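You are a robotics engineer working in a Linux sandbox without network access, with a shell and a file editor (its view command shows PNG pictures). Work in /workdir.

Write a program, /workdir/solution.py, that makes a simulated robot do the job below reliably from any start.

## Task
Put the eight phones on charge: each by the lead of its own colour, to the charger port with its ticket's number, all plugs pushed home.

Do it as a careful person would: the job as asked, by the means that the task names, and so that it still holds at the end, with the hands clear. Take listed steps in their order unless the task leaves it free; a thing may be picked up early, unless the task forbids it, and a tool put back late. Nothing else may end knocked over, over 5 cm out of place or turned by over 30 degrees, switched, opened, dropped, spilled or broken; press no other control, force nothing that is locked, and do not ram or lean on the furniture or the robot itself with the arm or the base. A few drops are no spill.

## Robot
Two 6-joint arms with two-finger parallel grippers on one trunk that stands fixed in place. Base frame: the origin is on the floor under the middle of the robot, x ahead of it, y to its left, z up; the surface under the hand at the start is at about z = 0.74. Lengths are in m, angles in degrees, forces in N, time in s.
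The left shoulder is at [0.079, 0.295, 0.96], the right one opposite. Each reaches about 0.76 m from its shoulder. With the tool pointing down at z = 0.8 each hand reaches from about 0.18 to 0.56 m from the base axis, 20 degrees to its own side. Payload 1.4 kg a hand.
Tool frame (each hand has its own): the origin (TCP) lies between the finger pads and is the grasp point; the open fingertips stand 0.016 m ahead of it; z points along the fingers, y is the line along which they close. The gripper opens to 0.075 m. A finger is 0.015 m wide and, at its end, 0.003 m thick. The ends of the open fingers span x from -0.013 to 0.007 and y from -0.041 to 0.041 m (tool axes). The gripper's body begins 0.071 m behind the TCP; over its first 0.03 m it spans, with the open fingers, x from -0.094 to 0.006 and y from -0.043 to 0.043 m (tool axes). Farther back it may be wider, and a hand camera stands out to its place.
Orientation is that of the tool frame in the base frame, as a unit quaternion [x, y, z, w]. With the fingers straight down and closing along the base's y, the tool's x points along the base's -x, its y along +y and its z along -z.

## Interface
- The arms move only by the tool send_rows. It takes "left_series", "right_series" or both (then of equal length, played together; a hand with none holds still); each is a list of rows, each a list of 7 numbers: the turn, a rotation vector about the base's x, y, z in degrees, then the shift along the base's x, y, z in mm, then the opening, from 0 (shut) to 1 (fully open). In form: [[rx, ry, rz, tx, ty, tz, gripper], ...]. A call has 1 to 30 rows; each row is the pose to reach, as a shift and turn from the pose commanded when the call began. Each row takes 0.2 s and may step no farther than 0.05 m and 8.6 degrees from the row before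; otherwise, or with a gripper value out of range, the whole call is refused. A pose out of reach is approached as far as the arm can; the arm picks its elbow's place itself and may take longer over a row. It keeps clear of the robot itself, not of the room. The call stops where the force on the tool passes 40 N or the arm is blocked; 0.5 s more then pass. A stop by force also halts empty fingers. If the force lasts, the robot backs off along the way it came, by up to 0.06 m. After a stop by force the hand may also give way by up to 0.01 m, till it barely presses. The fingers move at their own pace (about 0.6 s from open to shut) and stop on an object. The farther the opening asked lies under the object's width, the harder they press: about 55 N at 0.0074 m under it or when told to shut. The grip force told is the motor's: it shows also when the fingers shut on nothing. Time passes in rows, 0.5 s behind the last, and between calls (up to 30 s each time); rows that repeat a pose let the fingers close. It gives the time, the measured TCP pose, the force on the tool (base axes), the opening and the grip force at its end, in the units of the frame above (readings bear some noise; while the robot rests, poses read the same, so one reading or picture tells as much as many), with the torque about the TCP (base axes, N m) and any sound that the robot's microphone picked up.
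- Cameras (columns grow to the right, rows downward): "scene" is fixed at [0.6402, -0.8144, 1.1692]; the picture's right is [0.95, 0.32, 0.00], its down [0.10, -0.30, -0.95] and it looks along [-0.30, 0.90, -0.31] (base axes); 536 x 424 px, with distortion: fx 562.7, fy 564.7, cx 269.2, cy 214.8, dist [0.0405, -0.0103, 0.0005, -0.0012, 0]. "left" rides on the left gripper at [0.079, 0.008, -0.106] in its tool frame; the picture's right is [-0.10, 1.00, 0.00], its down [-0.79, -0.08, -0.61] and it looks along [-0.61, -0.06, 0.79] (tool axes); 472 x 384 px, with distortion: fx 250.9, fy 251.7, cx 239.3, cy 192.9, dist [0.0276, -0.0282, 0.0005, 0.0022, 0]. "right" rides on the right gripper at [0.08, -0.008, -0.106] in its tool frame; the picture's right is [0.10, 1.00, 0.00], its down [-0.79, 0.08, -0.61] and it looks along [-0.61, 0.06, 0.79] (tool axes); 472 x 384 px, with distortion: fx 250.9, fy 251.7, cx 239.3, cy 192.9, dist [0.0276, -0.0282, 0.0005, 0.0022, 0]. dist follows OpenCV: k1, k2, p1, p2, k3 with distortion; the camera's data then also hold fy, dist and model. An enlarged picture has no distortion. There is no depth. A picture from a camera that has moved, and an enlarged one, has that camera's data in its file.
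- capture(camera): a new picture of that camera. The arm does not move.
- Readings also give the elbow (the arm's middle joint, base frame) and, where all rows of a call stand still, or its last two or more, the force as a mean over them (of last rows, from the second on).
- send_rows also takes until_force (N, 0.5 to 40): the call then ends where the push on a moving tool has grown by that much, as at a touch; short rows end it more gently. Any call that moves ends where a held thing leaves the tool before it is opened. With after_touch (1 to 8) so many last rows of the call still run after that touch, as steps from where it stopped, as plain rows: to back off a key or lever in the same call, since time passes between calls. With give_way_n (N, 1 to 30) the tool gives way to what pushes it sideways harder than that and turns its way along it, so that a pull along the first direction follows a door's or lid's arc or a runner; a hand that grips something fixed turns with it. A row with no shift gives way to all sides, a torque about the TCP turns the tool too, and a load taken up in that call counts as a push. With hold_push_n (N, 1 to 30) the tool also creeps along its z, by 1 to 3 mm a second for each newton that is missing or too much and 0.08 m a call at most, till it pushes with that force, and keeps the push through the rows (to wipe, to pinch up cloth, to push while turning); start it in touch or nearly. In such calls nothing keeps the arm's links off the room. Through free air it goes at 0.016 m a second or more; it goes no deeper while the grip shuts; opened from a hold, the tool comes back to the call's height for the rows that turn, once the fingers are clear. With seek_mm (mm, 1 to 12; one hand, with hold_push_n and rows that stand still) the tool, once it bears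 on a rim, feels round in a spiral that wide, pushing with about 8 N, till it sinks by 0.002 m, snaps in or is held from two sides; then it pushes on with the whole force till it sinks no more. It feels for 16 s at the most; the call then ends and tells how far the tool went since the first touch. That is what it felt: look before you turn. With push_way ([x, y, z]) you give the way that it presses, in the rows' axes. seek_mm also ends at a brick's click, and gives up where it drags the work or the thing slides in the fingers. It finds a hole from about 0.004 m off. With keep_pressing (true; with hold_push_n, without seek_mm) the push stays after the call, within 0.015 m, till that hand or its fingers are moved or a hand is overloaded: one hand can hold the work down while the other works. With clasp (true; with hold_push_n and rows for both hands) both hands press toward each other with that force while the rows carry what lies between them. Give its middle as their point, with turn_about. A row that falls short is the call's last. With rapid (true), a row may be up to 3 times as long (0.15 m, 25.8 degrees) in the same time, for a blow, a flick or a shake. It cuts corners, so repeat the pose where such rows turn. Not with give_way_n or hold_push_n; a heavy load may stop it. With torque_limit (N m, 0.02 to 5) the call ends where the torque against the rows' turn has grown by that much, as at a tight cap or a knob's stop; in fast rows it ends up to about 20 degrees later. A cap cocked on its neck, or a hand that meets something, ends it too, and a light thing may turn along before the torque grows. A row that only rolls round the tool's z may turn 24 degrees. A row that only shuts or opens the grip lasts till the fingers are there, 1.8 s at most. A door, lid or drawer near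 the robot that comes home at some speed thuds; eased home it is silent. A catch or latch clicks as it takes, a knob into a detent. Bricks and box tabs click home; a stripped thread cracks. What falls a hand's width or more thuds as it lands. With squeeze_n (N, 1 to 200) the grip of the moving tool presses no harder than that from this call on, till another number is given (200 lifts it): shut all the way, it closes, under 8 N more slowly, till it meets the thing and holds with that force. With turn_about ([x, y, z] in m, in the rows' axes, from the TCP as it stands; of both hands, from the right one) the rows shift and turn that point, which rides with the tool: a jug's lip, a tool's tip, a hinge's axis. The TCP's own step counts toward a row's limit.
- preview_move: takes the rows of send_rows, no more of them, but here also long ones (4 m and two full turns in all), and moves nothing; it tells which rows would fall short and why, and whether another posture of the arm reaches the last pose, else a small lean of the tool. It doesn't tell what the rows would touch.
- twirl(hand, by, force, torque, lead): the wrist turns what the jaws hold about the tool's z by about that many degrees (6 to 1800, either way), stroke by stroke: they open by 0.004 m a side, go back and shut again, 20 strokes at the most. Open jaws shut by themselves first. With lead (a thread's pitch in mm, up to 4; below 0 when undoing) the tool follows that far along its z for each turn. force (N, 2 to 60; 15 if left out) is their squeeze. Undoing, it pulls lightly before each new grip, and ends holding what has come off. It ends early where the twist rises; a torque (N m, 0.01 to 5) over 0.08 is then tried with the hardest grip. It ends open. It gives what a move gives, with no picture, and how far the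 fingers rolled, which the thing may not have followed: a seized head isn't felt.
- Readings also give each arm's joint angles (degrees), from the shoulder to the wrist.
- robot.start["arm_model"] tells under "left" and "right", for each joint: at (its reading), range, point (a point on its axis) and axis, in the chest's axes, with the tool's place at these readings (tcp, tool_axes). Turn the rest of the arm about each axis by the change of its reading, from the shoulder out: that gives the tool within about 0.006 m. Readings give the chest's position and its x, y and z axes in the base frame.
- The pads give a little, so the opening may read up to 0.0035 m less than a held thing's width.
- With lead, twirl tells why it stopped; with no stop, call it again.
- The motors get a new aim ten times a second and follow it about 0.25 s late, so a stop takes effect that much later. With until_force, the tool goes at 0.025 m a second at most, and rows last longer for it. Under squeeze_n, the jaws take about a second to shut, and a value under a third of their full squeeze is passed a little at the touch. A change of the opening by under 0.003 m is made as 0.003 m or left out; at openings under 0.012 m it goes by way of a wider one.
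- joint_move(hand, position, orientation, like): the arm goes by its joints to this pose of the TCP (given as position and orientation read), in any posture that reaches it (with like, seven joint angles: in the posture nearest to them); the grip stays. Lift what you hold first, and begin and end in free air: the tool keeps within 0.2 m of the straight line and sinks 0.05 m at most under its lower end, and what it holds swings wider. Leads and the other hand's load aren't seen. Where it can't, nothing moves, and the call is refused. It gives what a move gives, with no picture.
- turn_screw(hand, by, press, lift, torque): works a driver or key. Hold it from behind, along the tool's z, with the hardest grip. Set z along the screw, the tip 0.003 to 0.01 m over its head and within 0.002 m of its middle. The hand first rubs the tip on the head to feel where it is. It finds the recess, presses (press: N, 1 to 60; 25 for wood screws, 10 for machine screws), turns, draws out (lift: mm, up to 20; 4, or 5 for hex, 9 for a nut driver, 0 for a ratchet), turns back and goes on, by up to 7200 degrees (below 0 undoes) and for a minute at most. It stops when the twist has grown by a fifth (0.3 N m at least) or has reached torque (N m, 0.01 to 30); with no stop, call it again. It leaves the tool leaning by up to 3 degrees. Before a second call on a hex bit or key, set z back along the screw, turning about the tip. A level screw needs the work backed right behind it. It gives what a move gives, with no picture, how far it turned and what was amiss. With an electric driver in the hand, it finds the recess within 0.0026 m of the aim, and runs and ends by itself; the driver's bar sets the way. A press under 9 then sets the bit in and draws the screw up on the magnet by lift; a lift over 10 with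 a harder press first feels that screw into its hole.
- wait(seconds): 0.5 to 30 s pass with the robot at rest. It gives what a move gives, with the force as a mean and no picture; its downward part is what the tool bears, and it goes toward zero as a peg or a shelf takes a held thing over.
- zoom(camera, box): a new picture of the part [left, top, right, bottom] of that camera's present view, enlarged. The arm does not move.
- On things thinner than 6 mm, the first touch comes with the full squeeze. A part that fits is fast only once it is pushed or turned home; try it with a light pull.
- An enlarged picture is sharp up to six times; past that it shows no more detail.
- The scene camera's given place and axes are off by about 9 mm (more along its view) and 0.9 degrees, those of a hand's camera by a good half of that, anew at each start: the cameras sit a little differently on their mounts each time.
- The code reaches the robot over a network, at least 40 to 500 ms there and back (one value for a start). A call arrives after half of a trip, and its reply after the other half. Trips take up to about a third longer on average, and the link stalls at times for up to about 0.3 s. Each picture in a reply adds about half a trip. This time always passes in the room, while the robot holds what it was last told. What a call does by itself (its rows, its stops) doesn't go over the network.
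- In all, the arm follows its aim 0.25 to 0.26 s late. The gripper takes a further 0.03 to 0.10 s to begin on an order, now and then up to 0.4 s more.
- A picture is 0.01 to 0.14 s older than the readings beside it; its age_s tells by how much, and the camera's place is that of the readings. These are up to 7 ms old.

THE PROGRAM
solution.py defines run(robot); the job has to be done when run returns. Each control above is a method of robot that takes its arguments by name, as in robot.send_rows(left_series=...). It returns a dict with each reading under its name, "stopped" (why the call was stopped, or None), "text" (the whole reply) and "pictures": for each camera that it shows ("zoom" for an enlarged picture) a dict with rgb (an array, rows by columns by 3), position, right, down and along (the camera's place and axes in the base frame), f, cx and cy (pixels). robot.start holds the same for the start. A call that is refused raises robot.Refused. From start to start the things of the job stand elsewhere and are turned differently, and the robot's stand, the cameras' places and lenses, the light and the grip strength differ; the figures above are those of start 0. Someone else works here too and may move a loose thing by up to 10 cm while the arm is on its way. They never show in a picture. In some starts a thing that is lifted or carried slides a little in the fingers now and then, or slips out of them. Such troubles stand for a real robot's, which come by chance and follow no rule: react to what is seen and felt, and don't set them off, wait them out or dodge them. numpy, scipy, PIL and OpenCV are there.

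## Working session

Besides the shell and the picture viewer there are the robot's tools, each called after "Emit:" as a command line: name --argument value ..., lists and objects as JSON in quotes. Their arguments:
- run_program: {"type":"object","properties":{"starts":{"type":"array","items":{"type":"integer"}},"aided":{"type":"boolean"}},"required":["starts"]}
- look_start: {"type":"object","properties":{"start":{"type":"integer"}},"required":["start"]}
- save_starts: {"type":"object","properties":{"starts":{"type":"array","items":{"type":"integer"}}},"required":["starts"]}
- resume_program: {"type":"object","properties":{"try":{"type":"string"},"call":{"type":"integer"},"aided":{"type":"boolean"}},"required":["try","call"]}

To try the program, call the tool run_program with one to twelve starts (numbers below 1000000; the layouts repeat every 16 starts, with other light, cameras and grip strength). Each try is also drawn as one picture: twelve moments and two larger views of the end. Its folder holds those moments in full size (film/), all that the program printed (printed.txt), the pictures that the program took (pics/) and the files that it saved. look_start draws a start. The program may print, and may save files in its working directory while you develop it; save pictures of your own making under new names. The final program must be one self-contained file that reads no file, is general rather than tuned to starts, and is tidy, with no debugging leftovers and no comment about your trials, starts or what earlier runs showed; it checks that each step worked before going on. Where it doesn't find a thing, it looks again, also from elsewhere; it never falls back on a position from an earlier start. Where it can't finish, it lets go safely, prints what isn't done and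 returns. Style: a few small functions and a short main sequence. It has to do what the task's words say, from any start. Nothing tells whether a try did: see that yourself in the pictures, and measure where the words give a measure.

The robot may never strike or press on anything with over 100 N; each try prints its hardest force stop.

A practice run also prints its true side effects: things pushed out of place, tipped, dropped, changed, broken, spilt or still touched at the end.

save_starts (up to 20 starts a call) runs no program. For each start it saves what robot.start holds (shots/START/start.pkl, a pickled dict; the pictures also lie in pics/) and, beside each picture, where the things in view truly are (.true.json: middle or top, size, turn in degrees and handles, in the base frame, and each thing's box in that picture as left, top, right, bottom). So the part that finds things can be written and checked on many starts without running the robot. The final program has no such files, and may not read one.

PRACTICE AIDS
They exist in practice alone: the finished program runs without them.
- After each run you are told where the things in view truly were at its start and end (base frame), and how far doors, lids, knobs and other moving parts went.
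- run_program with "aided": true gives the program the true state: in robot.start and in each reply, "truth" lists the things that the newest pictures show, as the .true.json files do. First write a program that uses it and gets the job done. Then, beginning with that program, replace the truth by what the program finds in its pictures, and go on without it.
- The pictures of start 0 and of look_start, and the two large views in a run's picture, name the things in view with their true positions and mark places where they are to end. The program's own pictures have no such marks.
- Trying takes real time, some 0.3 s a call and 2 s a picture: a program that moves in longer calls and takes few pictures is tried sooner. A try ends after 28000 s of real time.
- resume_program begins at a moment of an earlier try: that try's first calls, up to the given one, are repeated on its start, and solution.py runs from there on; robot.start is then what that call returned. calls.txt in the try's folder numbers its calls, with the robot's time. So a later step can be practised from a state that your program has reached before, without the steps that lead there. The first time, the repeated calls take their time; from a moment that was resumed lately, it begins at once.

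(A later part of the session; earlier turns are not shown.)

```bash
cd /workdir; ls; ls src runs; wc -l src/*.py; cat mk.sh; cat src/a_core.py
```

```text
ba.py
ba2.py
base.py
cal.pkl
geo.py
kin.py
lm.py
m.py
mk.sh
mont.py
off.py
pics
res.py
runs
shots
solution.py
src
start0
t.py
v
runs:
002_start1
003_start0
004_start0
004_start13
005_start0
006_start13
006_start14
006_start5
006_start9
007_start13
007_start14
007_start5
007_start9
008_start13
008_start5
009_start5
010_start5
011_start5
012_start5

src:
a_core.py
b_plugs.py
dbg.py
x1.py
x2.py
x3.py
  391 src/a_core.py
  207 src/b_plugs.py
   70 src/dbg.py
   17 src/x1.py
   39 src/x2.py
  103 src/x3.py
  827 total
#!/bin/sh
cat src/a_core.py src/b_plugs.py $(ls src/c_*.py 2>/dev/null) src/dbg.py "$@" > solution.py && python3 -c "import solution"
"""Put eight phones on charge.

All places are in the rack's frame: the origin lies on the table under the middle of the charger's
front, x runs into the rack, y along it to the left, z up. Each hand camera finds its own place
from the ports and labels, and each arm learns from that how far its readings are off.
"""
import cv2
import numpy as np
from scipy.optimize import linear_sum_assignment
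from scipy.spatial.transform import Rotation

X, Y, Z = np.eye(3)
DEG = np.pi / 180
TABLE = 0.74

# The rack, slot by slot from the left.
SPACING = 0.082
ROW = (3.5 - np.arange(8)) * SPACING
MARKS = {
    "port": np.array([[0.0, y, 0.020] for y in ROW]),
    "label": np.array([[0.015, y, 0.038] for y in ROW]),
    "socket": np.array([[0.0441, y - 0.028, 0.0575] for y in ROW]),
}
TICKETS = np.array([[0.0836, y - 0.028, 0.0632] for y in ROW])

# The rear corner of the fingertips, in the tool's frame.
TIP = np.array([0.006, 0.0, 0.016])
OPENING = 0.075


class Trouble(Exception):
    """A step didn't work."""


# ---------------------------------------------------------------- geometry

def pose(turn=(0, 0, 0), shift=(0, 0, 0)):
    matrix = np.eye(4)
    matrix[:3, :3] = cv2.Rodrigues(np.array(turn, float))[0]
    matrix[:3, 3] = shift
    return matrix


def inverse(matrix):
    return np.linalg.inv(matrix)


def carry(matrix, points):
    return np.asarray(points) @ matrix[:3, :3].T + matrix[:3, 3]


def gap(start, goal):
    """The turn and the shift that lead from one pose to another, in the outer frame's axes."""
    turn = Rotation.from_matrix(goal[:3, :3] @ start[:3, :3].T).as_rotvec()
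    return np.r_[turn, goal[:3, 3] - start[:3, 3]]


def shifted(matrix, shift):
    return pose(shift=shift) @ matrix


def hand_pose(tip, pitch, yaw=0.0):
    """The tool with its fingertips at a place, leaning forward from straight down by pitch."""
    return pose(Z * yaw, tip) @ pose(Y * (np.pi - pitch)) @ pose(shift=-TIP)


def refine(mean, cov, misfit, start=None, scales=(30, 10, 4, 2, 2)):
    """The likeliest state and its covariance, from a prior and misfits in units of their noise."""
    state = np.array(mean if start is None else start, float)
    prior = info = np.linalg.inv(cov)
    for scale in scales:
        miss = misfit(state)
        slope = np.array([misfit(state + step) - miss for step in np.eye(len(state)) * 1e-6]).T * 1e6
        weight = 1 / (1 + (miss / scale) ** 2)
        info = prior + slope.T @ (weight[:, None] * slope)
        state -= np.linalg.solve(info, slope.T @ (weight * miss) + prior @ (state - mean))
    return state, np.linalg.inv(info)


def disc(size):
    return cv2.getStructuringElement(cv2.MORPH_ELLIPSE, (size, size))


def peak_offset(before, at, after):
    return (before - after) / (2 * np.minimum(before - 2 * at + after, -1e-9))


# ---------------------------------------------------------------- pictures

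class View:
    """A picture, its lens, and the pose of its camera."""

    def __init__(self, picture, place):
        self.rgb = picture["rgb"].astype(np.float32)
        self.focal = np.array([picture["f"], picture.get("fy", picture["f"])], float)
        self.centre = np.array([picture["cx"], picture["cy"]]) - 0.5
        self.dist = np.array(picture.get("dist", np.zeros(5)), float)
        self.place = place

    def project(self, points, place=None):
        local = carry(inverse(self.place if place is None else place), points)
        x, y = np.moveaxis(local[..., :2] / np.maximum(local[..., 2:], 1e-3), -1, 0)
        k1, k2, p1, p2, k3 = self.dist
        r2 = np.minimum(x * x + y * y, 2.0)
        grow = 1 + r2 * (k1 + r2 * (k2 + r2 * k3))
        u = x * grow + 2 * p1 * x * y + p2 * (r2 + 2 * x * x)
        v = y * grow + 2 * p2 * x * y + p1 * (r2 + 2 * y * y)
        return np.stack([u, v], -1) * self.focal + self.centre

    def holds(self, pixels, margin=0):
        size = np.array(self.rgb.shape[1::-1])
        return np.all((pixels >= margin) & (pixels <= size - 1 - margin), axis=-1)

    def pixel_size(self, point):
        return max(carry(inverse(self.place), point)[2], 1e-3) / self.focal[0]

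    def sample(self, pixels, image=None):
        return cv2.remap(self.rgb if image is None else image, pixels.astype(np.float32), None,
                         cv2.INTER_LINEAR)

    def flatten(self, points, image=None):
        """What the picture shows at a grid of places."""
        return self.sample(self.project(points), image)


def grid(centre, across, up, columns, rows):
    """Places round a centre, so many steps to each side."""
    a, b = np.meshgrid(np.arange(-columns, columns + 1), np.arange(-rows, rows + 1))
    return centre + a[..., None] * across + b[..., None] * up


def mark_pattern(kind, step):
    """How a mark of the rack looks, the part of it that counts, and its upright direction."""
    half, up = {"port": ((0.010, 0.0057), Z), "socket": ((0.0072, 0.0035), Z),
                "label": ((0.019, 0.0148), X)}[kind]
    spots = np.abs(grid(0, X * step, Y * step, int(half[0] / step), int(half[1] / step)))

    def box(width, height):
        inside = np.clip((np.array([width, height]) / 2 - spots[..., :2]) / step + 0.5, 0, 1)
        return inside.prod(-1).astype(np.float32)

    if kind == "port":
        return box(0.0145, 0.0069) - 1.15 * box(0.013, 0.0053), box(1, 1), up
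    if kind == "socket":
        return -box(0.0088, 0.0034), box(1, 1), up
    return box(0.0277, 0.0248), 1 - np.ceil(box(0.016, 0.023)), up


def mark_scores(view, kind, centre, reach):
    """Places within reach (across, up) of a centre, and how like a mark the picture is at each."""
    size = view.pixel_size(centre)
    step = max(size / 2, 0.0004 if kind == "label" else 0.00015, min(reach) / 60)
    pattern, mask, up = mark_pattern(kind, step)
    tall = step / np.linalg.norm(view.project(centre + up * step) - view.project(centre))
    pattern = cv2.GaussianBlur(pattern, (0, 0), 0.7 * size / step, sigmaY=min(0.7 * tall / step, 8))
    columns, rows = (np.array(reach) / step).astype(int) + 1
    spots = grid(centre, Y * step, up * step, columns + pattern.shape[1] // 2, rows + pattern.shape[0] // 2)
    flat = view.flatten(spots)
    flat = flat.max(2) if kind == "socket" else flat.mean(2)
    scores = cv2.matchTemplate(flat, pattern, cv2.TM_CCOEFF_NORMED, mask=mask)
    scores[~(np.abs(scores) <= 1)] = 0
    return grid(centre, Y * step, up * step, columns, rows), scores


def find_mark(view, kind, centre, reach):
    """The pixel of a mark that should lie within reach of a place, or None."""
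    if not view.holds(view.project(centre), 4) or view.pixel_size(centre) * view.focal[0] < 0.05:
        return None
    spots, scores = mark_scores(view, kind, centre, (reach, reach))
    i, j = np.unravel_index(scores.argmax(), scores.shape)
    if scores[i, j] < 0.84 or not (0 < i < len(scores) - 1 and 0 < j < len(scores[0]) - 1):
        return None
    return view.project(spots[i, j] + (spots[i, j + 1] - spots[i, j]) * peak_offset(*scores[i, j - 1:j + 2])
                        + (spots[i + 1, j] - spots[i, j]) * peak_offset(*scores[i - 1:i + 2, j]))


def find_fingertip(view, pixel, reach):
    """The end of a dark finger near a pixel, against the mat. Fingers point up the picture."""
    corner = np.maximum(pixel - reach, 0).astype(int)
    window = cv2.GaussianBlur(view.rgb, (0, 0), 1.0)[corner[1]:int(pixel[1]) + reach, corner[0]:int(pixel[0]) + reach]
    mat = np.median(view.rgb[:int(pixel[1])], axis=(0, 1))
    relative = window / mat
    grey = relative[..., 1] < 0.955 * relative[..., ::2].mean(2)
    dark = grey & (relative[..., 1] < 0.8) & (np.ptp(window, axis=2) < 0.3 * window.max(2))
    parts = cv2.connectedComponents(cv2.morphologyEx(dark.astype(np.uint8), cv2.MORPH_OPEN, disc(5)))[1]
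    rows, columns = np.nonzero(parts == np.bincount(parts[-1], minlength=2)[1:].argmax() + 1)
    if not len(rows) or rows.min() == 0:
        return None
    end = rows <= rows.min() + 2
    return corner + [columns[end].mean(), rows[end].mean() - 1.5]


# ---------------------------------------------------------------- the arms

class Arm:
    """One arm, with a running estimate of how its true pose differs from its readings."""

    JOINTS = [0, 1, 3, 4, 5, 6]
    # The estimate: joint offsets, sag under gravity, the camera's mount, the rack's place, play.
    OFFSET, SAG, MOUNT, RACK, PLAY = slice(0, 6), slice(6, 9), slice(9, 15), slice(15, 19), slice(19, 25)
    PLAY_SIZE = np.r_[[0.25 * DEG] * 3, [0.001] * 3]
    DOUBT = np.r_[[0.01 * DEG, 0.7 * DEG, 0.7 * DEG, 2.5 * DEG, 2 * DEG, 2.5 * DEG], [0.02, 0.03, 0.06],
                  [0.7 * DEG] * 3, [0.005, 0.005, 0.009], [8 * DEG, 0.05, 0.05, 0.004], PLAY_SIZE]

    def __init__(self, robot, side):
        self.robot, self.side, self.sign = robot, side, 1 if side == "left" else -1
        start, model = robot.start, robot.start["arm_model"][side]
        self.axes = np.array(model["axis"])[self.JOINTS]
        self.axes /= np.linalg.norm(self.axes, axis=1, keepdims=True)
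        self.points = np.array(model["point"])[self.JOINTS]
        self.home = np.array(model["at"])[self.JOINTS] * DEG
        self.limits = np.array(model["range"])[self.JOINTS] * DEG
        self.chest = pose(shift=start["chest position"])
        self.tool = pose(Rotation.from_matrix(np.array(model["tool_axes"]).T).as_rotvec(), model["tcp"])
        self.lens = start["pictures"][side]
        turn = Rotation.from_matrix(np.array([self.lens[k] for k in ("right", "down", "along")]).T)
        self.mount = inverse(self.chest @ self.tool) @ pose(turn.as_rotvec(), self.lens["position"])
        self.state, self.cov = np.zeros(25), np.diag(self.DOUBT ** 2)
        self.state[self.RACK] = [0, 0.52, 0.1, TABLE]
        self.joints, self.reply, self.opening = self.home, start, OPENING
        self.parked, self.white = False, np.ones(3)

    def chain(self, joints):
        """The tool's pose in the base frame, and each joint's axis and a point on it."""
        link, axes, points = self.chest, [], []
        for axis, point, angle in zip(self.axes, self.points, joints - self.home):
            axes.append(link[:3, :3] @ axis)
            points.append(carry(link, point))
            turn = pose(axis * angle)
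            turn[:3, 3] = point - turn[:3, :3] @ point
            link = link @ turn
        return link @ self.tool, np.array(axes), np.array(points)

    def levers(self, joints):
        tool, axes, points = self.chain(joints)
        weight = (tool[:3, 3] + points[5]) / 2
        return (np.cross(weight - points[1:4], -Z) * axes[1:4]).sum(1) - [0.35, 0.25, 0.0]

    def base(self, state=None):
        """The robot's base frame, seen from the rack."""
        rack = (self.state if state is None else state)[self.RACK]
        return inverse(pose(Z * rack[0], rack[1:]))

    def true_pose(self, joints=None, state=None, levers=None):
        joints = self.joints if joints is None else joints
        state = self.state if state is None else state
        levers = self.levers(joints) if levers is None else levers
        bent = joints + state[self.OFFSET] + np.r_[0, state[self.SAG] * levers, 0, 0]
        return self.base(state) @ self.chain(bent)[0] @ pose(*state[self.PLAY].reshape(2, 3))

    def camera_on_tool(self, state=None):
        return self.mount @ pose(*(self.state if state is None else state)[self.MOUNT].reshape(2, 3))

    def camera(self):
        return self.true_pose() @ self.camera_on_tool()

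    def solve(self, goal):
        """The joint readings at which the tool truly has a pose, or None if it is out of reach."""
        joints = np.array([0, 30, 100, 30, 90, 0]) * DEG
        for _ in range(30):
            miss = gap(self.true_pose(joints), goal)
            if np.abs(miss).max() < 2e-5:
                inside = (joints > self.limits[:, 0] + 3 * DEG) & (joints < self.limits[:, 1] - 3 * DEG)
                return joints if inside.all() and joints[2] > 28 * DEG else None
            tool, axes, points = self.chain(joints)
            turn = self.base()[:3, :3].T
            slope = np.hstack([axes @ turn, np.cross(axes, tool[:3, 3] - points) @ turn]).T
            step = np.linalg.solve(slope.T @ slope + 1e-6 * np.eye(6), slope.T @ miss)
            joints = joints + step / max(1, np.abs(step).max() / 0.4)
        return None

    def note(self, reply):
        """Take in new readings. The farther the arm went, the less is known of its play."""
        joints = np.array(reply[self.side + "_joint angles"])[self.JOINTS] * DEG
        keep = np.ones(25)
        keep[self.PLAY] = 0.85 * np.exp(-np.abs(joints - self.joints).max() / (25 * DEG))
        self.state = self.state * keep
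        self.cov = self.cov * np.outer(keep, keep) + np.diag((1 - keep ** 2) * self.DOUBT ** 2)
        self.joints, self.reply = joints, reply
        return reply

    def reading(self, name):
        return np.array(self.reply[f"{self.side}_{name}"])

    def send(self, steps, **options):
        """Play turns and shifts (base axes, from the pose now commanded) as rows."""
        rows = [[*(step[:3] / DEG), *(step[3:] * 1000), self.opening / OPENING] for step in steps]
        rows = [[round(float(value), 4) for value in row] for row in rows]
        return self.note(self.robot.send_rows(**{self.side + "_series": rows}, **options))

    def move(self, *goals, speed=0.035, rest=0, **options):
        """Go through true poses in straight lines."""
        start, steps = self.chain(self.joints)[0], [np.zeros(6)]
        for goal in goals:
            joints = self.solve(goal)
            if joints is None:
                raise Trouble("out of reach")
            step = gap(start, self.chain(joints)[0])
            way = step - steps[-1]
            count = max(np.linalg.norm(way[:3]) / (7.5 * DEG), np.linalg.norm(way[3:]) / speed)
            steps.extend(np.linspace(steps[-1], step, int(count) + 2)[1:])
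        steps = steps[1:] + steps[-1:] * rest
        if len(steps) > 30:
            self.send(steps[:20], **options)
            return self.move(goals[-1], speed=speed, rest=rest, **options)
        return self.send(steps, **options)

    def set_opening(self, width, **options):
        self.opening = width
        return self.send([np.zeros(6)], **options)

    def learn(self, view, points, pixels, noise):
        """Correct the estimate so that known places fall on their pixels."""
        levers = self.levers(self.joints)

        def misfit(state):
            place = self.true_pose(state=state, levers=levers) @ self.camera_on_tool(state)
            return (view.project(points, place) - pixels).ravel() / noise
        return refine(self.state, self.cov, misfit)

    def locate(self, view):
        """Find the camera's place from the marks in its picture. Gives how many it found."""
        settled, found = (self.state, self.cov), []
        for reach, kinds in ((0.02, ["label"]), (0.012, ["label"]), (0.005, MARKS), (0.002, MARKS)):
            marks = [(point, find_mark(view, kind, point, reach)) for kind in kinds for point in MARKS[kind]]
            found = [(point, pixel) for point, pixel in marks if pixel is not None]
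            if found:
                self.state, self.cov = settled
                self.state, self.cov = self.learn(view, *map(np.array, zip(*found)), 0.2)
                view.place = self.camera()
        return len(found)

    def capture(self):
        return View(self.robot.capture(camera=self.side)["pictures"][self.side], self.camera())

    def look(self):
        view = self.capture()
        view.marks = self.locate(view)
        return view

    def zoom(self, point, times):
        """An enlarged picture round a place."""
        view = View(self.lens, self.camera())
        size = np.array(view.rgb.shape[1::-1])
        corner = np.clip(view.project(point) - size / times / 2, 0, size - size / times)
        box = [int(value) for value in (*corner, *(corner + size / times))]
        return View(self.robot.zoom(camera=self.side, box=box)["pictures"]["zoom"], view.place)

    def assume_rack(self, view, shift, state, cov):
        """Start afresh from an earlier estimate, with the rack moved along by a shift."""
        place = shifted(view.place, -shift)
        rack = self.state[self.RACK] + np.r_[0, self.base()[:3, :3].T @ shift]
        self.state, self.cov, view.place = state.copy(), cov, place
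        self.state[self.RACK] = rack
        return self.locate(view)

    def find_rack(self):
        """Lock on to the label ahead, then count along the row to its end on this arm's side."""
        state, cov = self.state.copy(), self.cov
        end, outward = MARKS["label"][0 if self.sign > 0 else -1], self.sign * SPACING * Y
        for x, y in ((0.33, 0.15), (0.30, 0.22), (0.28, 0.1), (0.36, 0.28), (0.25, 0.2)):
            self.state, self.cov = state.copy(), cov
            self.move(self.base() @ hand_pose([x, 0.1 + self.sign * y, 0.93], 35 * DEG), rest=1)
            view = self.capture()
            ahead = np.r_[view.place[:2, 3] + [0.32, -self.sign * 0.03], end[2]]
            spots, scores = mark_scores(view, "label", ahead, (0.08, 0.16))
            shifts = spots[np.unravel_index(scores.argmax(), scores.shape)] - MARKS["label"]
            if self.assume_rack(view, min(shifts, key=np.linalg.norm), state, cov) < 7:
                continue
            last = max(n for n in range(-7, 8) if n == -7 or find_mark(view, "label", end + n * outward, 0.008) is not None)
            if view.holds(view.project(end + (last + 1) * outward), 12):
                if self.assume_rack(view, last * outward, state, cov) >= 8:
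                    return view
        raise Trouble("the charger wasn't found")

    def find_fingers(self):
        """Find how the camera sits on the hand from where it sees the open fingertips."""
        corners = TIP + np.outer([-1, 1], Y) * (self.reading("width") / 2 + 0.0023)
        view = self.zoom(carry(self.true_pose(), TIP), 2.0)
        expected = view.project(corners, self.camera_on_tool())
        pixels = [find_fingertip(view, pixel, 60) for pixel in expected]
        if any(pixel is None for pixel in pixels):
            return False

        def misfit(state):
            return (view.project(corners, self.camera_on_tool(state)) - pixels).ravel() / 0.8
        state, cov = refine(self.state, self.cov, misfit, scales=(1e3,) * 3)
        if np.abs(misfit(state)).max() > 3 or np.abs(state[self.MOUNT][3:]).max() > 0.03:
            return False
        self.state, self.cov = state, cov
        return True
```

```bash
cd /workdir; cat src/b_plugs.py
```

```text
# ---------------------------------------------------------------- phones and colours

def chroma(rgb):
    """Hue and saturation as a point in a plane, with greys at the origin."""
    red, green, blue = np.moveaxis(rgb / (rgb.max(-1, keepdims=True) + 0.03), -1, 0)
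    return np.stack([red - (green + blue) / 2, 0.866 * (green - blue)], -1)


def label_white(view):
    patches = [view.flatten(grid(label, Y * 0.001, X * 0.001, 11, 9)).reshape(-1, 3)
               for label in MARKS["label"] if view.holds(view.project(label), 15)]
    return np.median([np.percentile(patch, 80, axis=0) for patch in patches], axis=0)


def digit_shape(view, centre, half_width, half_length):
    """The big dark figure on a white card that lies flat, scaled to a common height."""
    step = 0.00025
    card = view.flatten(grid(centre, Y * step, X * step, int(half_width / step), int(half_length / step))).mean(2)
    ink = 1 - np.clip(card / np.percentile(card, 80), 0, 1)
    _, parts, stats, _ = cv2.connectedComponentsWithStats((ink > 0.4).astype(np.uint8))
    if len(stats) < 2:
        return np.zeros(28 * 36)
    left, top, width, height, _ = stats[1 + stats[1:, cv2.CC_STAT_AREA].argmax()]
    spots = grid([left + (width - 1) / 2, top + (height - 1) / 2], X[:2] * height / 32, Y[:2] * height / 32, 14, 17)
    shape = cv2.GaussianBlur(view.sample(spots, ink), (0, 0), 1.2).ravel()
    return (shape - shape.mean()) / np.linalg.norm(shape - shape.mean())


def phone_colour(view, slot):
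    return np.median(view.flatten(grid(TICKETS[slot] - X * 0.031, Y * 0.001, X * 0.001, 20, 3)), axis=(0, 1))


def read_rack(arms):
    """For each phone, its colour and the slot of the port whose number is on its ticket."""
    for height in (0.14, 0.12, 0.16):
        colours, tickets, labels = [], [], []
        for slot in range(8):
            arm = arms[slot // 4]
            if slot % 2 == 0:
                take_turn(arm, arms)
                arm.move(hand_pose([-0.03, ROW[slot] - 0.055, height], 30 * DEG), rest=1)
                arm.white = label_white(arm.look())
            view = arm.zoom((MARKS["label"][slot] * 2 + TICKETS[slot]) / 3, 2.8)
            colours.append(phone_colour(view, slot) / arm.white)
            tickets.append(digit_shape(view, TICKETS[slot], 0.016, 0.02))
            labels.append(digit_shape(view, MARKS["label"][slot], 0.0115, 0.0112))
        alike = np.array(tickets) @ np.array(labels).T
        ports = linear_sum_assignment(-alike)[1]
        if alike[range(8), ports].min() > 0.75:
            return np.array(colours), ports
    raise Trouble("the tickets couldn't be read")


def colour_mask(view, white, colours, lead):
    """How much each pixel looks like one lead (or like the mat, which is the last colour)."""
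    rgb = cv2.GaussianBlur(view.rgb, (0, 0), 0.6) / white
    apart = np.linalg.norm(chroma(rgb)[..., None, :] - chroma(colours), axis=-1)
    mask = np.clip(0.5 + (np.delete(apart, lead, -1).min(-1) - apart[..., lead]) / 0.08, 0, 1)
    if lead == np.linalg.norm(chroma(colours), axis=1).argmin():
        mat = rgb[..., 1][apart[..., -1] < 0.04]
        bright = rgb.min(-1) / (np.median(mat) if len(mat) > 0.1 * mask.size else np.percentile(rgb, 97) / 2)
        mask = np.clip(mask + np.clip(bright - 1.3, 0, 1) * 3 * (apart[..., lead] < 0.16), 0, 1)
        mask *= np.clip((bright - 0.75) / 0.35, 0, 1)
    return mask.astype(np.float32)


# ---------------------------------------------------------------- plugs

class Shape:
    """A kind of plug. Its frame: the middle of the body's front, x along the tongue, z up."""

    def __init__(self, length, width, height, tongue):
        self.length, self.width, self.height, self.tongue = length, width, height, tongue
        angles = np.array([0, 45, 90, 90, 135, 180, 180, 225, 270, 270, 315, 360]) * DEG
        corners = np.repeat([[1, 1], [-1, 1], [-1, -1], [1, -1]], 3, axis=0) * (np.array([width, height]) / 2 - 0.0014)
        ring = np.c_[np.cos(angles), np.sin(angles)]
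        self.body = np.vstack([np.c_[np.full(12, x), corners + ring * radius]
                               for x, radius in ((0, 0.0014), (0.001 - length, 0.0014), (-length, 0.0005))])
        self.boot = np.vstack([np.c_[np.full(12, -length - x), ring * radius] for x, radius in ((0, 0.0035), (0.008, 0.0023), (0.012, 0.0018))])

    def lying(self, x, y, yaw, on_edge=False):
        return pose(Z * yaw, [x, y, (self.width if on_edge else self.height) / 2]) @ pose(X * on_edge * np.pi / 2)


WIDE, SLIM = Shape(0.026, 0.017, 0.0095, 0.009), Shape(0.026, 0.013, 0.0085, 0.006)


def paint(size, *point_sets):
    """The pixels that some convex outlines cover."""
    canvas = np.zeros(size, np.uint8)
    for points in point_sets:
        cv2.fillConvexPoly(canvas, cv2.convexHull(np.round(points * 16).astype(np.int32)), 1, shift=4)
    return canvas


def match_plug(view, mask, shape, centre, reach, yaws, on_edge=False):
    """The lying pose near a place that best covers the mask, and how well it does."""
    step, half, eye = 0.001, 32, view.place[:3, 3]
    centre = np.r_[centre[:2], 0.0045]
    spots = grid(centre, X * step, Y * step, half + int(reach / step), half + int(reach / step))
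    flat = view.flatten(spots, mask) * (spots[..., 0] < 0.012)
    best = (-1, None)
    for yaw in yaws:
        place = shape.lying(*centre[:2], yaw, on_edge) @ pose(shift=X * shape.length / 2)
        rays = [carry(place, part) - eye for part in (shape.body, shape.boot)]
        body, boot = [(eye + ray * (centre[2] - eye[2]) / ray[:, 2:] - centre)[:, :2] / step + half for ray in rays]
        inside = paint((2 * half + 1,) * 2, body, boot)
        around = cv2.dilate(paint(inside.shape, body), disc(9)) & ~inside
        scores = cv2.matchTemplate(flat, np.float32((inside - 1.0 * around) / inside.sum()), cv2.TM_CCORR)
        i, j = np.unravel_index(scores.argmax(), scores.shape)
        if scores[i, j] > best[0]:
            best = scores[i, j], shifted(place, spots[i + half, j + half] - centre)
    return best


def outline_points(view, shape, place):
    """Points round the body's outline, in the plug's frame, and the outward direction at each."""
    pixels = view.project(carry(place, shape.body))
    hull = cv2.convexHull(pixels.astype(np.float32), returnPoints=False).ravel()
    boot = cv2.convexHull(view.project(carry(place, shape.boot)).astype(np.float32))
    size, points, normals = view.pixel_size(place[:3, 3]), [], []
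    for first, second in zip(hull, np.roll(hull, -1)):
        along = pixels[second] - pixels[first]
        normal = np.array([along[1], -along[0]]) / max(np.linalg.norm(along), 1e-6)
        count = int(np.linalg.norm(along) * size / 0.0006 + 0.5)
        for part in (np.arange(count) + 0.5) / max(count, 1):
            if cv2.pointPolygonTest(boot, tuple(pixels[first] + part * along), True) * size < -0.001:
                points.append(shape.body[first] * (1 - part) + shape.body[second] * part)
                normals.append(normal * np.sign(normal @ (pixels[first] - pixels.mean(0))))
    return np.array(points), np.array(normals)


def between_fingers(view, shape, place, tool, points):
    """Which points of a held plug the fingers don't hide."""
    eye = carry(inverse(place), view.place[:3, 3])
    depth = carry(inverse(tool) @ place, np.vstack([eye, points]))[:, 0] - TIP[0]
    passing = eye[1] + (points[:, 1] - eye[1]) * depth[0] / (depth[0] - depth[1:])
    return (depth[1:] > 0) | (np.abs(passing) < shape.width / 2 - 0.0002)


def edges_near(view, mask, pixels, normals, reach):
    """Where the mask ends near each pixel, looking outward, and whether it clearly does."""
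    steps = np.arange(-2 * reach - 6, 2 * reach + 7) / 2
    profiles = view.sample(pixels[:, None] + steps[:, None] * normals[:, None], mask)
    drops = cv2.filter2D(profiles, -1, np.array([[1, 2, 2, 2, 2, 2, 0, -2, -2, -2, -2, -2, -1]], np.float32) / 11)
    best = 6 + (drops - 0.2 * np.abs(steps) / reach)[:, 6:-6].argmax(1)
    rows = np.arange(len(pixels))
    fine = np.clip(peak_offset(*(drops[rows, best + k] for k in (-1, 0, 1))), -1, 1)
    return pixels + (steps[best] + fine / 2)[:, None] * normals, (drops[rows, best] > 0.4) & view.holds(pixels, 3)


def fit_plug(view, mask, shape, expected, doubt, tool=None, start=None, reaches=(0.004, 0.003, 0.0015, 0.001)):
    """The pose at which a plug's outline lies on the mask's, and the share of it that does.

    The doubt tells how far it may be turned and shifted from the expected pose, about its middle."""
    middle = pose(shift=-X * shape.length / 2)

    def placed(state):
        return expected @ middle @ pose(state[:3], state[3:]) @ inverse(middle)
    state = np.zeros(6) if start is None else gap(np.eye(4), inverse(expected @ middle) @ start @ middle)
    size = view.pixel_size(expected[:3, 3])
    # Dark fingers mirror the plug's colour, so dim pixels count less.
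    value = cv2.GaussianBlur(view.rgb.max(2), (0, 0), 0.6)
    body = paint(mask.shape, view.project(carry(placed(state), shape.body))) * mask > 0.8
    mask = mask * np.clip(value / np.percentile(value[body], 30), 0, 1) ** 2 if body.any() else mask
    for reach in reaches:
        points, normals = outline_points(view, shape, placed(state))
        if tool is not None:
            seen = between_fingers(view, shape, placed(state), tool, points)
            points, normals = points[seen], normals[seen]
        edges, clear = edges_near(view, mask, view.project(carry(placed(state), points)), normals, int(reach / size) + 2)

        def misfit(state):
            return ((view.project(carry(placed(state), points)) - edges) * normals).sum(1) * clear * size / 0.0002
        state = refine(np.zeros(6), np.diag(np.square(doubt)), misfit, state, (reach / 0.0008,) * 2)[0]
    return placed(state), np.mean(clear & (np.abs(misfit(state)) < 1.5 + size / 0.0004))


def find_plugs(view, mask):
    """Candidates for lying plugs of one colour: score, shape, whether on edge, pose; best first."""
    spots = grid(np.array([-0.17, view.place[1, 3], 0.0045]), X * 0.001, Y * 0.001, 175, 260)
    pixels = view.project(spots)
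    flat = (view.sample(pixels, mask) > 0.5) & view.holds(pixels)
    _, _, stats, middles = cv2.connectedComponentsWithStats(cv2.morphologyEx(flat.astype(np.uint8), cv2.MORPH_OPEN, disc(8)))
    found = []
    for part in 1 + np.argsort(-stats[1:, cv2.CC_STAT_AREA])[:4]:
        centre = spots[int(middles[part, 1]), int(middles[part, 0])]
        reach = max(stats[part, 2:4].max() / 2000 - 0.008, 0.008)
        for shape in (WIDE, SLIM):
            for on_edge in (False, True):
                score, place = match_plug(view, mask, shape, centre, min(reach, 0.04), np.arange(0, 360, 10) * DEG, on_edge)
                found.append((score - 0.05 * on_edge, shape, on_edge, place))
    return sorted(found, key=lambda plug: -plug[0])


def heading(place):
    return np.arctan2(place[1, 0], place[0, 0])


def take_turn(arm, arms):
    """Send the other arm out of the way."""
    for other in arms:
        if other is not arm and not other.parked:
            other.move(other.base() @ hand_pose([0.27, other.sign * 0.5, 0.97], 20 * DEG))
        other.parked = other is not arm
```

```bash
cd /workdir; cat src/x3.py; cat src/dbg.py; cat off.py; cat res.py; cat m.py
```

```text
PITCH=30*DEG; GRIP=0.019
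def setup(robot):
    arms=[Arm(robot,s) for s in('left','right')]; robot.arms=arms
    for a in arms:
        take_turn(a,arms)
        robot.tag='rack'; v=a.find_rack(); a.white=label_white(v)
        a.mat=np.median(v.flatten(grid(np.array([-0.07,v.place[1,3],0]),X*.002,Y*.002,25,60)),axis=(0,1))/a.white
        a.move(hand_pose([-0.17,a.sign*0.12,0.07],10*DEG),rest=1)
        robot.tag='fingers'; say('fingers',a.find_fingers(),sixv(a.state[a.MOUNT]))
        a.look()
    robot.tag='read'
    colours,ports=read_rack(arms)
    colours=np.vstack([colours,np.mean([a.mat for a in arms],0)])
    LOG.append(dict(tag='colours',colours=colours,white={a.side:a.white for a in arms},side=None,rgb=cv2.imencode('.png',np.zeros((2,2,3),np.uint8))[1]))
    return arms,colours,ports
def grip_pose(place,up=0.0):
    return hand_pose(carry(place,-X*GRIP)*[1,1,0]+Z*(0.0008+up),PITCH,heading(place))
def st(a): return f"F{a.reading('force').tolist()} w{a.reading('width')} g{a.reading('grip_force')} {a.reply['stopped']}"
def scene(robot,tag): robot.tag=tag; robot.capture(camera='scene')
def pick(robot,a,colours,k,sh,P):
    a.opening=sh.width+0.014
    a.move(grip_pose(P,0.08),grip_pose(P,0.025),rest=1)
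    robot.tag='hover'; a.look(); z=a.zoom(carry(P,-X*.013),4); m=colour_mask(z,a.white,colours,k)
    sc,P1=match_plug(z,m,sh,carry(P,-X*.013),0.01,heading(P)+np.arange(-20,21,5)*DEG)
    P2,q=fit_plug(z,m,sh,P1,np.r_[5*DEG,5*DEG,10*DEG,.004,.004,.0015]); LOG[-1].update(lead=k,plug=P2,wide=sh is WIDE)
    say('hover',round(sc,2),round(q,2),sixv(gap(P,P2)))
    a.move(grip_pose(P2,0.014),grip_pose(P2),speed=0.012,rest=2); say(' down',sixv(gap(grip_pose(P2),a.true_pose())),st(a))
    a.set_opening(0); say(' shut',sixv(gap(grip_pose(P2),a.true_pose())),st(a))
    robot.tag='shut'; a.look(); say(' seen',sixv(gap(grip_pose(P2),a.true_pose())))
    held=inverse(a.true_pose())@P2
    held[1,3]=0
    held=see_held(robot,a,colours,k,sh,held)
    return held
def see_held(robot,a,colours,k,sh,held):
    P=a.true_pose()@held; z=a.zoom(carry(P,-X*.008),5); m=colour_mask(z,a.white,colours,k)
    P2,q=fit_plug(z,m,sh,P,np.r_[2*DEG,5*DEG,2*DEG,.002,.002,.002],a.true_pose()); LOG[-1].update(lead=k,plug=P2,wide=sh is WIDE)
    say('  held',round(q,2),sixv(gap(P,P2)),'at',sixv(gap(np.eye(4),P2)))
    return inverse(a.true_pose())@P2
def insert(robot,a,colours,k,sh,held,target):
    def at(d,up=0): return pose(shift=target-X*(sh.tongue+d)+Z*up)@inverse(held)
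    def err(): return sixv(gap(pose(shift=target),a.true_pose()@held))
    a.move(at(0.035,0.04),at(0.03),rest=1); robot.tag='far'; a.look(); held=see_held(robot,a,colours,k,sh,held)
    for d in (0.012,0.003):
        a.move(at(d),speed=0.01,rest=1); robot.tag='near'; e0=err(); v=a.look(); say(' near',v.marks,e0,err(),st(a))
    see_held(robot,a,colours,k,sh,held)
    checkpoint(robot,'near',a=a,colours=colours,k=k,sh=sh,held=held,target=target)
    push(robot,a,colours,k,sh,held,target)
def push(robot,a,colours,k,sh,held,target,arms=None):
    def err(): return sixv(gap(pose(shift=target),a.true_pose()@held))
    K=np.array([250,370,350,17,13,10.]); aim=a.chain(a.joints)[0]; qa=a.joints; extra=np.zeros(6); W=None
    def seen():
        S=a.state.copy(),a.cov; a.cov=a.cov.copy(); a.cov[19:,19:]+=np.diag(np.r_[[1*DEG]*3,[.005]*3]**2); robot.tag='pushing'
        v=a.look(); g=gap(pose(shift=target),a.true_pose()@held); a.state,a.cov=S; return g
    def lean(x,F,n=2):
        nonlocal aim,qa,W
        goal=pose(shift=target+X*x+extra[3:])@inverse(held); q=a.solve(goal); tool,axes,pts=a.chain(q)
        R=tool@inverse(goal); f=R[:3,:3]@X*F; p=carry(R,target+X*x)
        qa=q+(np.cross(p-pts,f)*axes).sum(1)/K; new=a.chain(qa)[0]; step=gap(aim,new)
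        n=max(n,int(np.linalg.norm(step[:3])/(4*DEG))+1)
        a.send(list(np.linspace(0,1,n+1)[1:,None]*step)+[step]*2); aim=a.chain(a.joints)[0] if a.reply['stopped'] else new
        tool,axes,pts=a.chain(a.joints); Fr=a.reading('mean force') if a.side+'_mean force' in a.reply else a.reading('force')
        tau=-((np.cross(tool[:3,3]-pts,Fr)+a.reading('torque'))*axes).sum(1); W=R[:3,:3].T@Fr
        e=err(); g=seen()
        say(f' lean {x*1000:.1f} {F}',e,'SEEN',sixv(g),W.round(1).tolist(),'dq',dg(qa-a.joints)[1:5],'tau',tau.round(1).tolist()[1:5])
        return g[3]
    x=lean(-sh.tongue-0.001,0); x=lean(-sh.tongue+0.0005,1)
    for F in (2,4,6,8,11,14,17,20,23):
        x=lean(min(x+0.001,0),F)
        extra[5]+=W[2]*0.0002; extra[4]+=W[1]*0.0005
        if a.reply['stopped']: break
    see_held(robot,a,colours,k,sh,held); extra*=0
    lean(x,0)
    a.set_opening(sh.width+0.012); say(' open',err(),st(a))
    T=a.true_pose(); a.move(shifted(T,[-0.005,0,0.02]),shifted(T,[-0.01,0,0.03]),speed=0.015,rest=1); robot.tag='after'; a.look()
    z=a.zoom(target-X*.012,4); m=colour_mask(z,a.white,colours,k)
    P2,q=fit_plug(z,m,sh,pose(shift=target+X*x),np.r_[2*DEG,2*DEG,2*DEG,.004,.0005,.0003]); LOG[-1].update(lead=k,plug=P2,wide=sh is WIDE)
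    say(' after',round(q,2),sixv(gap(pose(shift=target),P2)))
def table(robot,a,colours,k,sh,y):
    a.opening=0; robot.tag='table'
    a.move(hand_pose([-0.16,y,0.14],5*DEG),rest=1); v=a.look()
    f=[x for x in find_plugs(v,colour_mask(v,a.white,colours,k)) if x[1] is sh]
    say('found',[(round(float(x[0]),2),x[2],mm(x[3][:2,3]),int(heading(x[3])/DEG)) for x in f[:2]])
    return f[0][3]
def main(robot):
    if RESUME: return push(robot,**restore(robot))
    arms,colours,ports=setup(robot)
    a=arms[0]; take_turn(a,arms)
    for k in (0,):
        P=table(robot,a,colours,k,WIDE,0.13)
        held=pick(robot,a,colours,k,WIDE,P)
        port=MARKS['port'][ports[k]]
        tip=carry(a.true_pose(),TIP)
        a.move(hand_pose(tip+Z*0.05,PITCH,heading(P)),hand_pose([tip[0]-0.03,tip[1],0.33],50*DEG),speed=0.025,rest=3); 0
        S=np.array([-0.03,port[1]-0.07,0])
        a.move(hand_pose(S+Z*0.33,50*DEG),speed=0.02,rest=6); 0
        for d in ([0,0,0.29],[-0.03,0,0.25],[-0.08,0,0.2],[-0.11,0.03,0.15]):
            a.move(hand_pose(S+d,(30+(d[2]-.15)*130)*DEG),speed=0.02,rest=1); 0
        insert(robot,a,colours,k,WIDE,held,port); scene(robot,'in')
        P=table(robot,a,colours,k,SLIM,port[1]-0.01)
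        held=pick(robot,a,colours,k,SLIM,P)
        a.move(shifted(a.true_pose(),Z*0.09),speed=0.02)
        insert(robot,a,colours,k,SLIM,held,MARKS['socket'][k]); scene(robot,'in')
run=guarded(main)


# ---- development only
import pickle, time
LOG = []
class Spy:
    def __init__(s, robot):
        s.r = robot; s.start = robot.start; s.Refused = robot.Refused; s.n = 0; s.arms = []; s.truth = None; s.tag = ''; s.t = 0
    def __getattr__(s, name):
        def call(**kw):
            o = getattr(s.r, name)(**kw); s.n += 1
            if o.get('truth'): s.truth = o['truth']
            s.t = o.get('time_s', s.t)
            if name in ('capture', 'zoom'):
                a = [a for a in s.arms if a.side == kw['camera']]
                p = dict(list(o['pictures'].values())[0], n=s.n, tag=s.tag, side=kw['camera'], box=kw.get('box'), truth=o.get('truth'))
                if a: p.update(place=a[0].camera(), tool=a[0].true_pose(), state=a[0].state.copy(), cov=a[0].cov.astype(np.float32), joints=a[0].joints, base=a[0].base(), width=a[0].opening)
                p['rgb'] = cv2.imencode('.png', p['rgb'])[1]
                LOG.append(p)
            else:
                extra = [l for l in o['text'].split('\n') if not l.startswith(('left_', 'right_', 'chest', 'time_s', 'left joints', 'right joints', 'stops so far'))]
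                if extra: say('   [%d]' % s.n, extra)
            return o
        return call
def mm(v): return np.round(np.array(v) * 1000, 1).tolist()
def dg(v): return np.round(np.array(v) / DEG, 1).tolist()
def sixv(v): return f'{dg(v[:3])} {mm(v[3:])}'
NOTES = []
def say(*a): NOTES.append(' '.join(str(x) for x in a))
def dump():
    pickle.dump(LOG, open('log.pkl', 'wb')); open('notes.txt', 'w').write('\n'.join(NOTES) + '\n')
def guarded(main):
    def run(robot):
        import traceback
        try: main(Spy(robot))
        except Exception as e: say(traceback.format_exc()); print('EXC', repr(e)[:200])
        dump()
    return run
def checkpoint(robot, name, **things):
    keep = [(a.robot, a.lens, a.reply) for a in robot.arms]
    for a in robot.arms:
        a.robot = None; a.lens = dict(a.lens, rgb=np.zeros(a.lens['rgb'].shape[:2] + (0,), np.uint8)); a.reply = {k: v for k, v in a.reply.items() if k not in ('pictures', 'truth', 'arm_model')}
    SAVED[robot.n] = (name, pack(dict(things, arms=robot.arms)))
    for a, k in zip(robot.arms, keep): a.robot, a.lens, a.reply = k
    pickle.dump(SAVED, open('saved.pkl', 'wb')); say('== checkpoint', robot.n, name)
SAVED = {}
def pack(x):
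    if isinstance(x, Shape): return ('@shape', x is WIDE)
    if isinstance(x, (list, tuple)): return type(x)(pack(v) for v in x)
    if isinstance(x, dict): return {pack(k): pack(v) for k, v in x.items()}
    if isinstance(x, set): return {pack(v) for v in x}
    if type(x).__name__ in globals() and hasattr(x, '__dict__'): return ('@obj', type(x).__name__, id(x), pack(x.__dict__))
    return x
def unpack(x, seen):
    if isinstance(x, tuple) and x and isinstance(x[0], str) and x[0] == '@shape': return WIDE if x[1] else SLIM
    if isinstance(x, tuple) and x and isinstance(x[0], str) and x[0] == '@obj':
        if x[2] not in seen:
            o = seen[x[2]] = object.__new__(globals()[x[1]]); o.__dict__.update(unpack(x[3], seen))
        return seen[x[2]]
    if isinstance(x, (list, tuple)): return type(x)(unpack(v, seen) for v in x)
    if isinstance(x, dict): return {unpack(k, seen): unpack(v, seen) for k, v in x.items()}
    if isinstance(x, set): return {unpack(v, seen) for v in x}
    return x
RESUME = None
def restore(robot):
    import base64, zlib
    n, things = pickle.loads(zlib.decompress(base64.b64decode(RESUME))); things = unpack(things, {})
    robot.n = n; robot.arms = things['arms']
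    for a in robot.arms: a.robot = robot
    return things
import pickle,sys,numpy as np,cv2
exec(open('src/a_core.py').read()); exec(open('src/b_plugs.py').read()); exec(open('src/dbg.py').read())
class R: pass
def load(run):
    L=pickle.load(open(f'runs/{run}/log.pkl','rb'))
    for p in L: p['rgb']=cv2.imdecode(p['rgb'],1)
    return L
def fake(s):
    r=R(); r.start=pickle.load(open(f'shots/{s%16}/start.pkl','rb')); return r
def pnp(v):
    for reach,kinds in ((0.015,['label']),(0.005,MARKS),(0.002,MARKS),(0.002,MARKS)):
        m=[(p,find_mark(v,k,p,reach)) for k in kinds for p in MARKS[k]]
        m=[(p,x) for p,x in m if x is not None]
        if len(m)<2: continue
        P,U=map(np.array,zip(*m)); T0=v.place
        s,c=refine(np.zeros(6),np.diag([.05,.05,.05,.02,.02,.02])**2,lambda s:(v.project(P,T0@pose(s[:3],s[3:]))-U).ravel()/0.2)
        v.place=T0@pose(s[:3],s[3:])
    return (P,U,c) if len(m)>=2 else None
def colours_of(L):
    c=[p for p in L if p['tag']=='colours'][0]; return c['colours'],c['white']
def draw(im,v,shape,P,col=(0,255,255),sc=1):
    for part in (shape.body,shape.boot):
        h=cv2.convexHull(np.round(((v.project(carry(P,part))+.5)*sc-.5)*16).astype(np.int32)); cv2.polylines(im,[h],True,col,1,cv2.LINE_AA,4)
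def bgr(p,sc=1): return cv2.resize(p['rgb'][...,::-1].copy(),None,fx=sc,fy=sc,interpolation=cv2.INTER_CUBIC)
def sheet(ims,cols,out='v/a.png'):
    H=max(i.shape[0] for i in ims);W=max(i.shape[1] for i in ims)
    ims=[cv2.copyMakeBorder(i,0,H-i.shape[0],0,W-i.shape[1],0) for i in ims]
    while len(ims)%cols: ims.append(ims[0]*0)
    cv2.imwrite(out,np.vstack([np.hstack(ims[i:i+cols]) for i in range(0,len(ims),cols)]))
def show(run,tags,cols=4,crop=None,sc=1,sel=slice(None)):
    ims=[]
    for p in load(run):
        if p['tag'] in tags and ('lead' in p or p['side']=='scene'):
            im=bgr(p)
            if 'lead' in p: draw(im,View(p,p['place']),WIDE if p['wide'] else SLIM,p['plug']); im=im[::-1,::-1].copy()
            if crop: im=im[crop[1]:crop[3],crop[0]:crop[2]].copy()
            if sc!=1: im=cv2.resize(im,None,fx=sc,fy=sc,interpolation=cv2.INTER_AREA if sc<1 else cv2.INTER_CUBIC)
            cv2.putText(im,f"{p['n']} {p['tag']}",(3,12),0,.45,(0,255,255)); ims.append(im)
    sheet(ims[sel],cols)
import sys,pickle,base64,zlib
S=pickle.load(open(f'runs/{sys.argv[1]}/saved.pkl','rb')); n=int(sys.argv[2])
open('solution.py','a').write('\nRESUME = %r\n'%base64.b64encode(zlib.compress(pickle.dumps((n,S[n][1])))))
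import sys,cv2,numpy as np
# usage: m.py out cols scale rot files...
out,cols,sc,rot=sys.argv[1],int(sys.argv[2]),float(sys.argv[3]),int(sys.argv[4])
ims=[]
for f in sys.argv[5:]:
    im=cv2.imread(f)
    if rot: im=im[::-1,::-1].copy()
    if sc!=1: im=cv2.resize(im,None,fx=sc,fy=sc,interpolation=cv2.INTER_CUBIC if sc>1 else cv2.INTER_AREA)
    cv2.putText(im,f.split('/')[-1][:-4],(5,15),0,0.5,(0,255,255),1); ims.append(im)
H=max(i.shape[0] for i in ims);W=max(i.shape[1] for i in ims)
ims=[cv2.copyMakeBorder(i,0,H-i.shape[0],0,W-i.shape[1],0) for i in ims]
while len(ims)%cols: ims.append(ims[0]*0)
cv2.imwrite(out,np.vstack([np.hstack(ims[i:i+cols]) for i in range(0,len(ims),cols)]))
```

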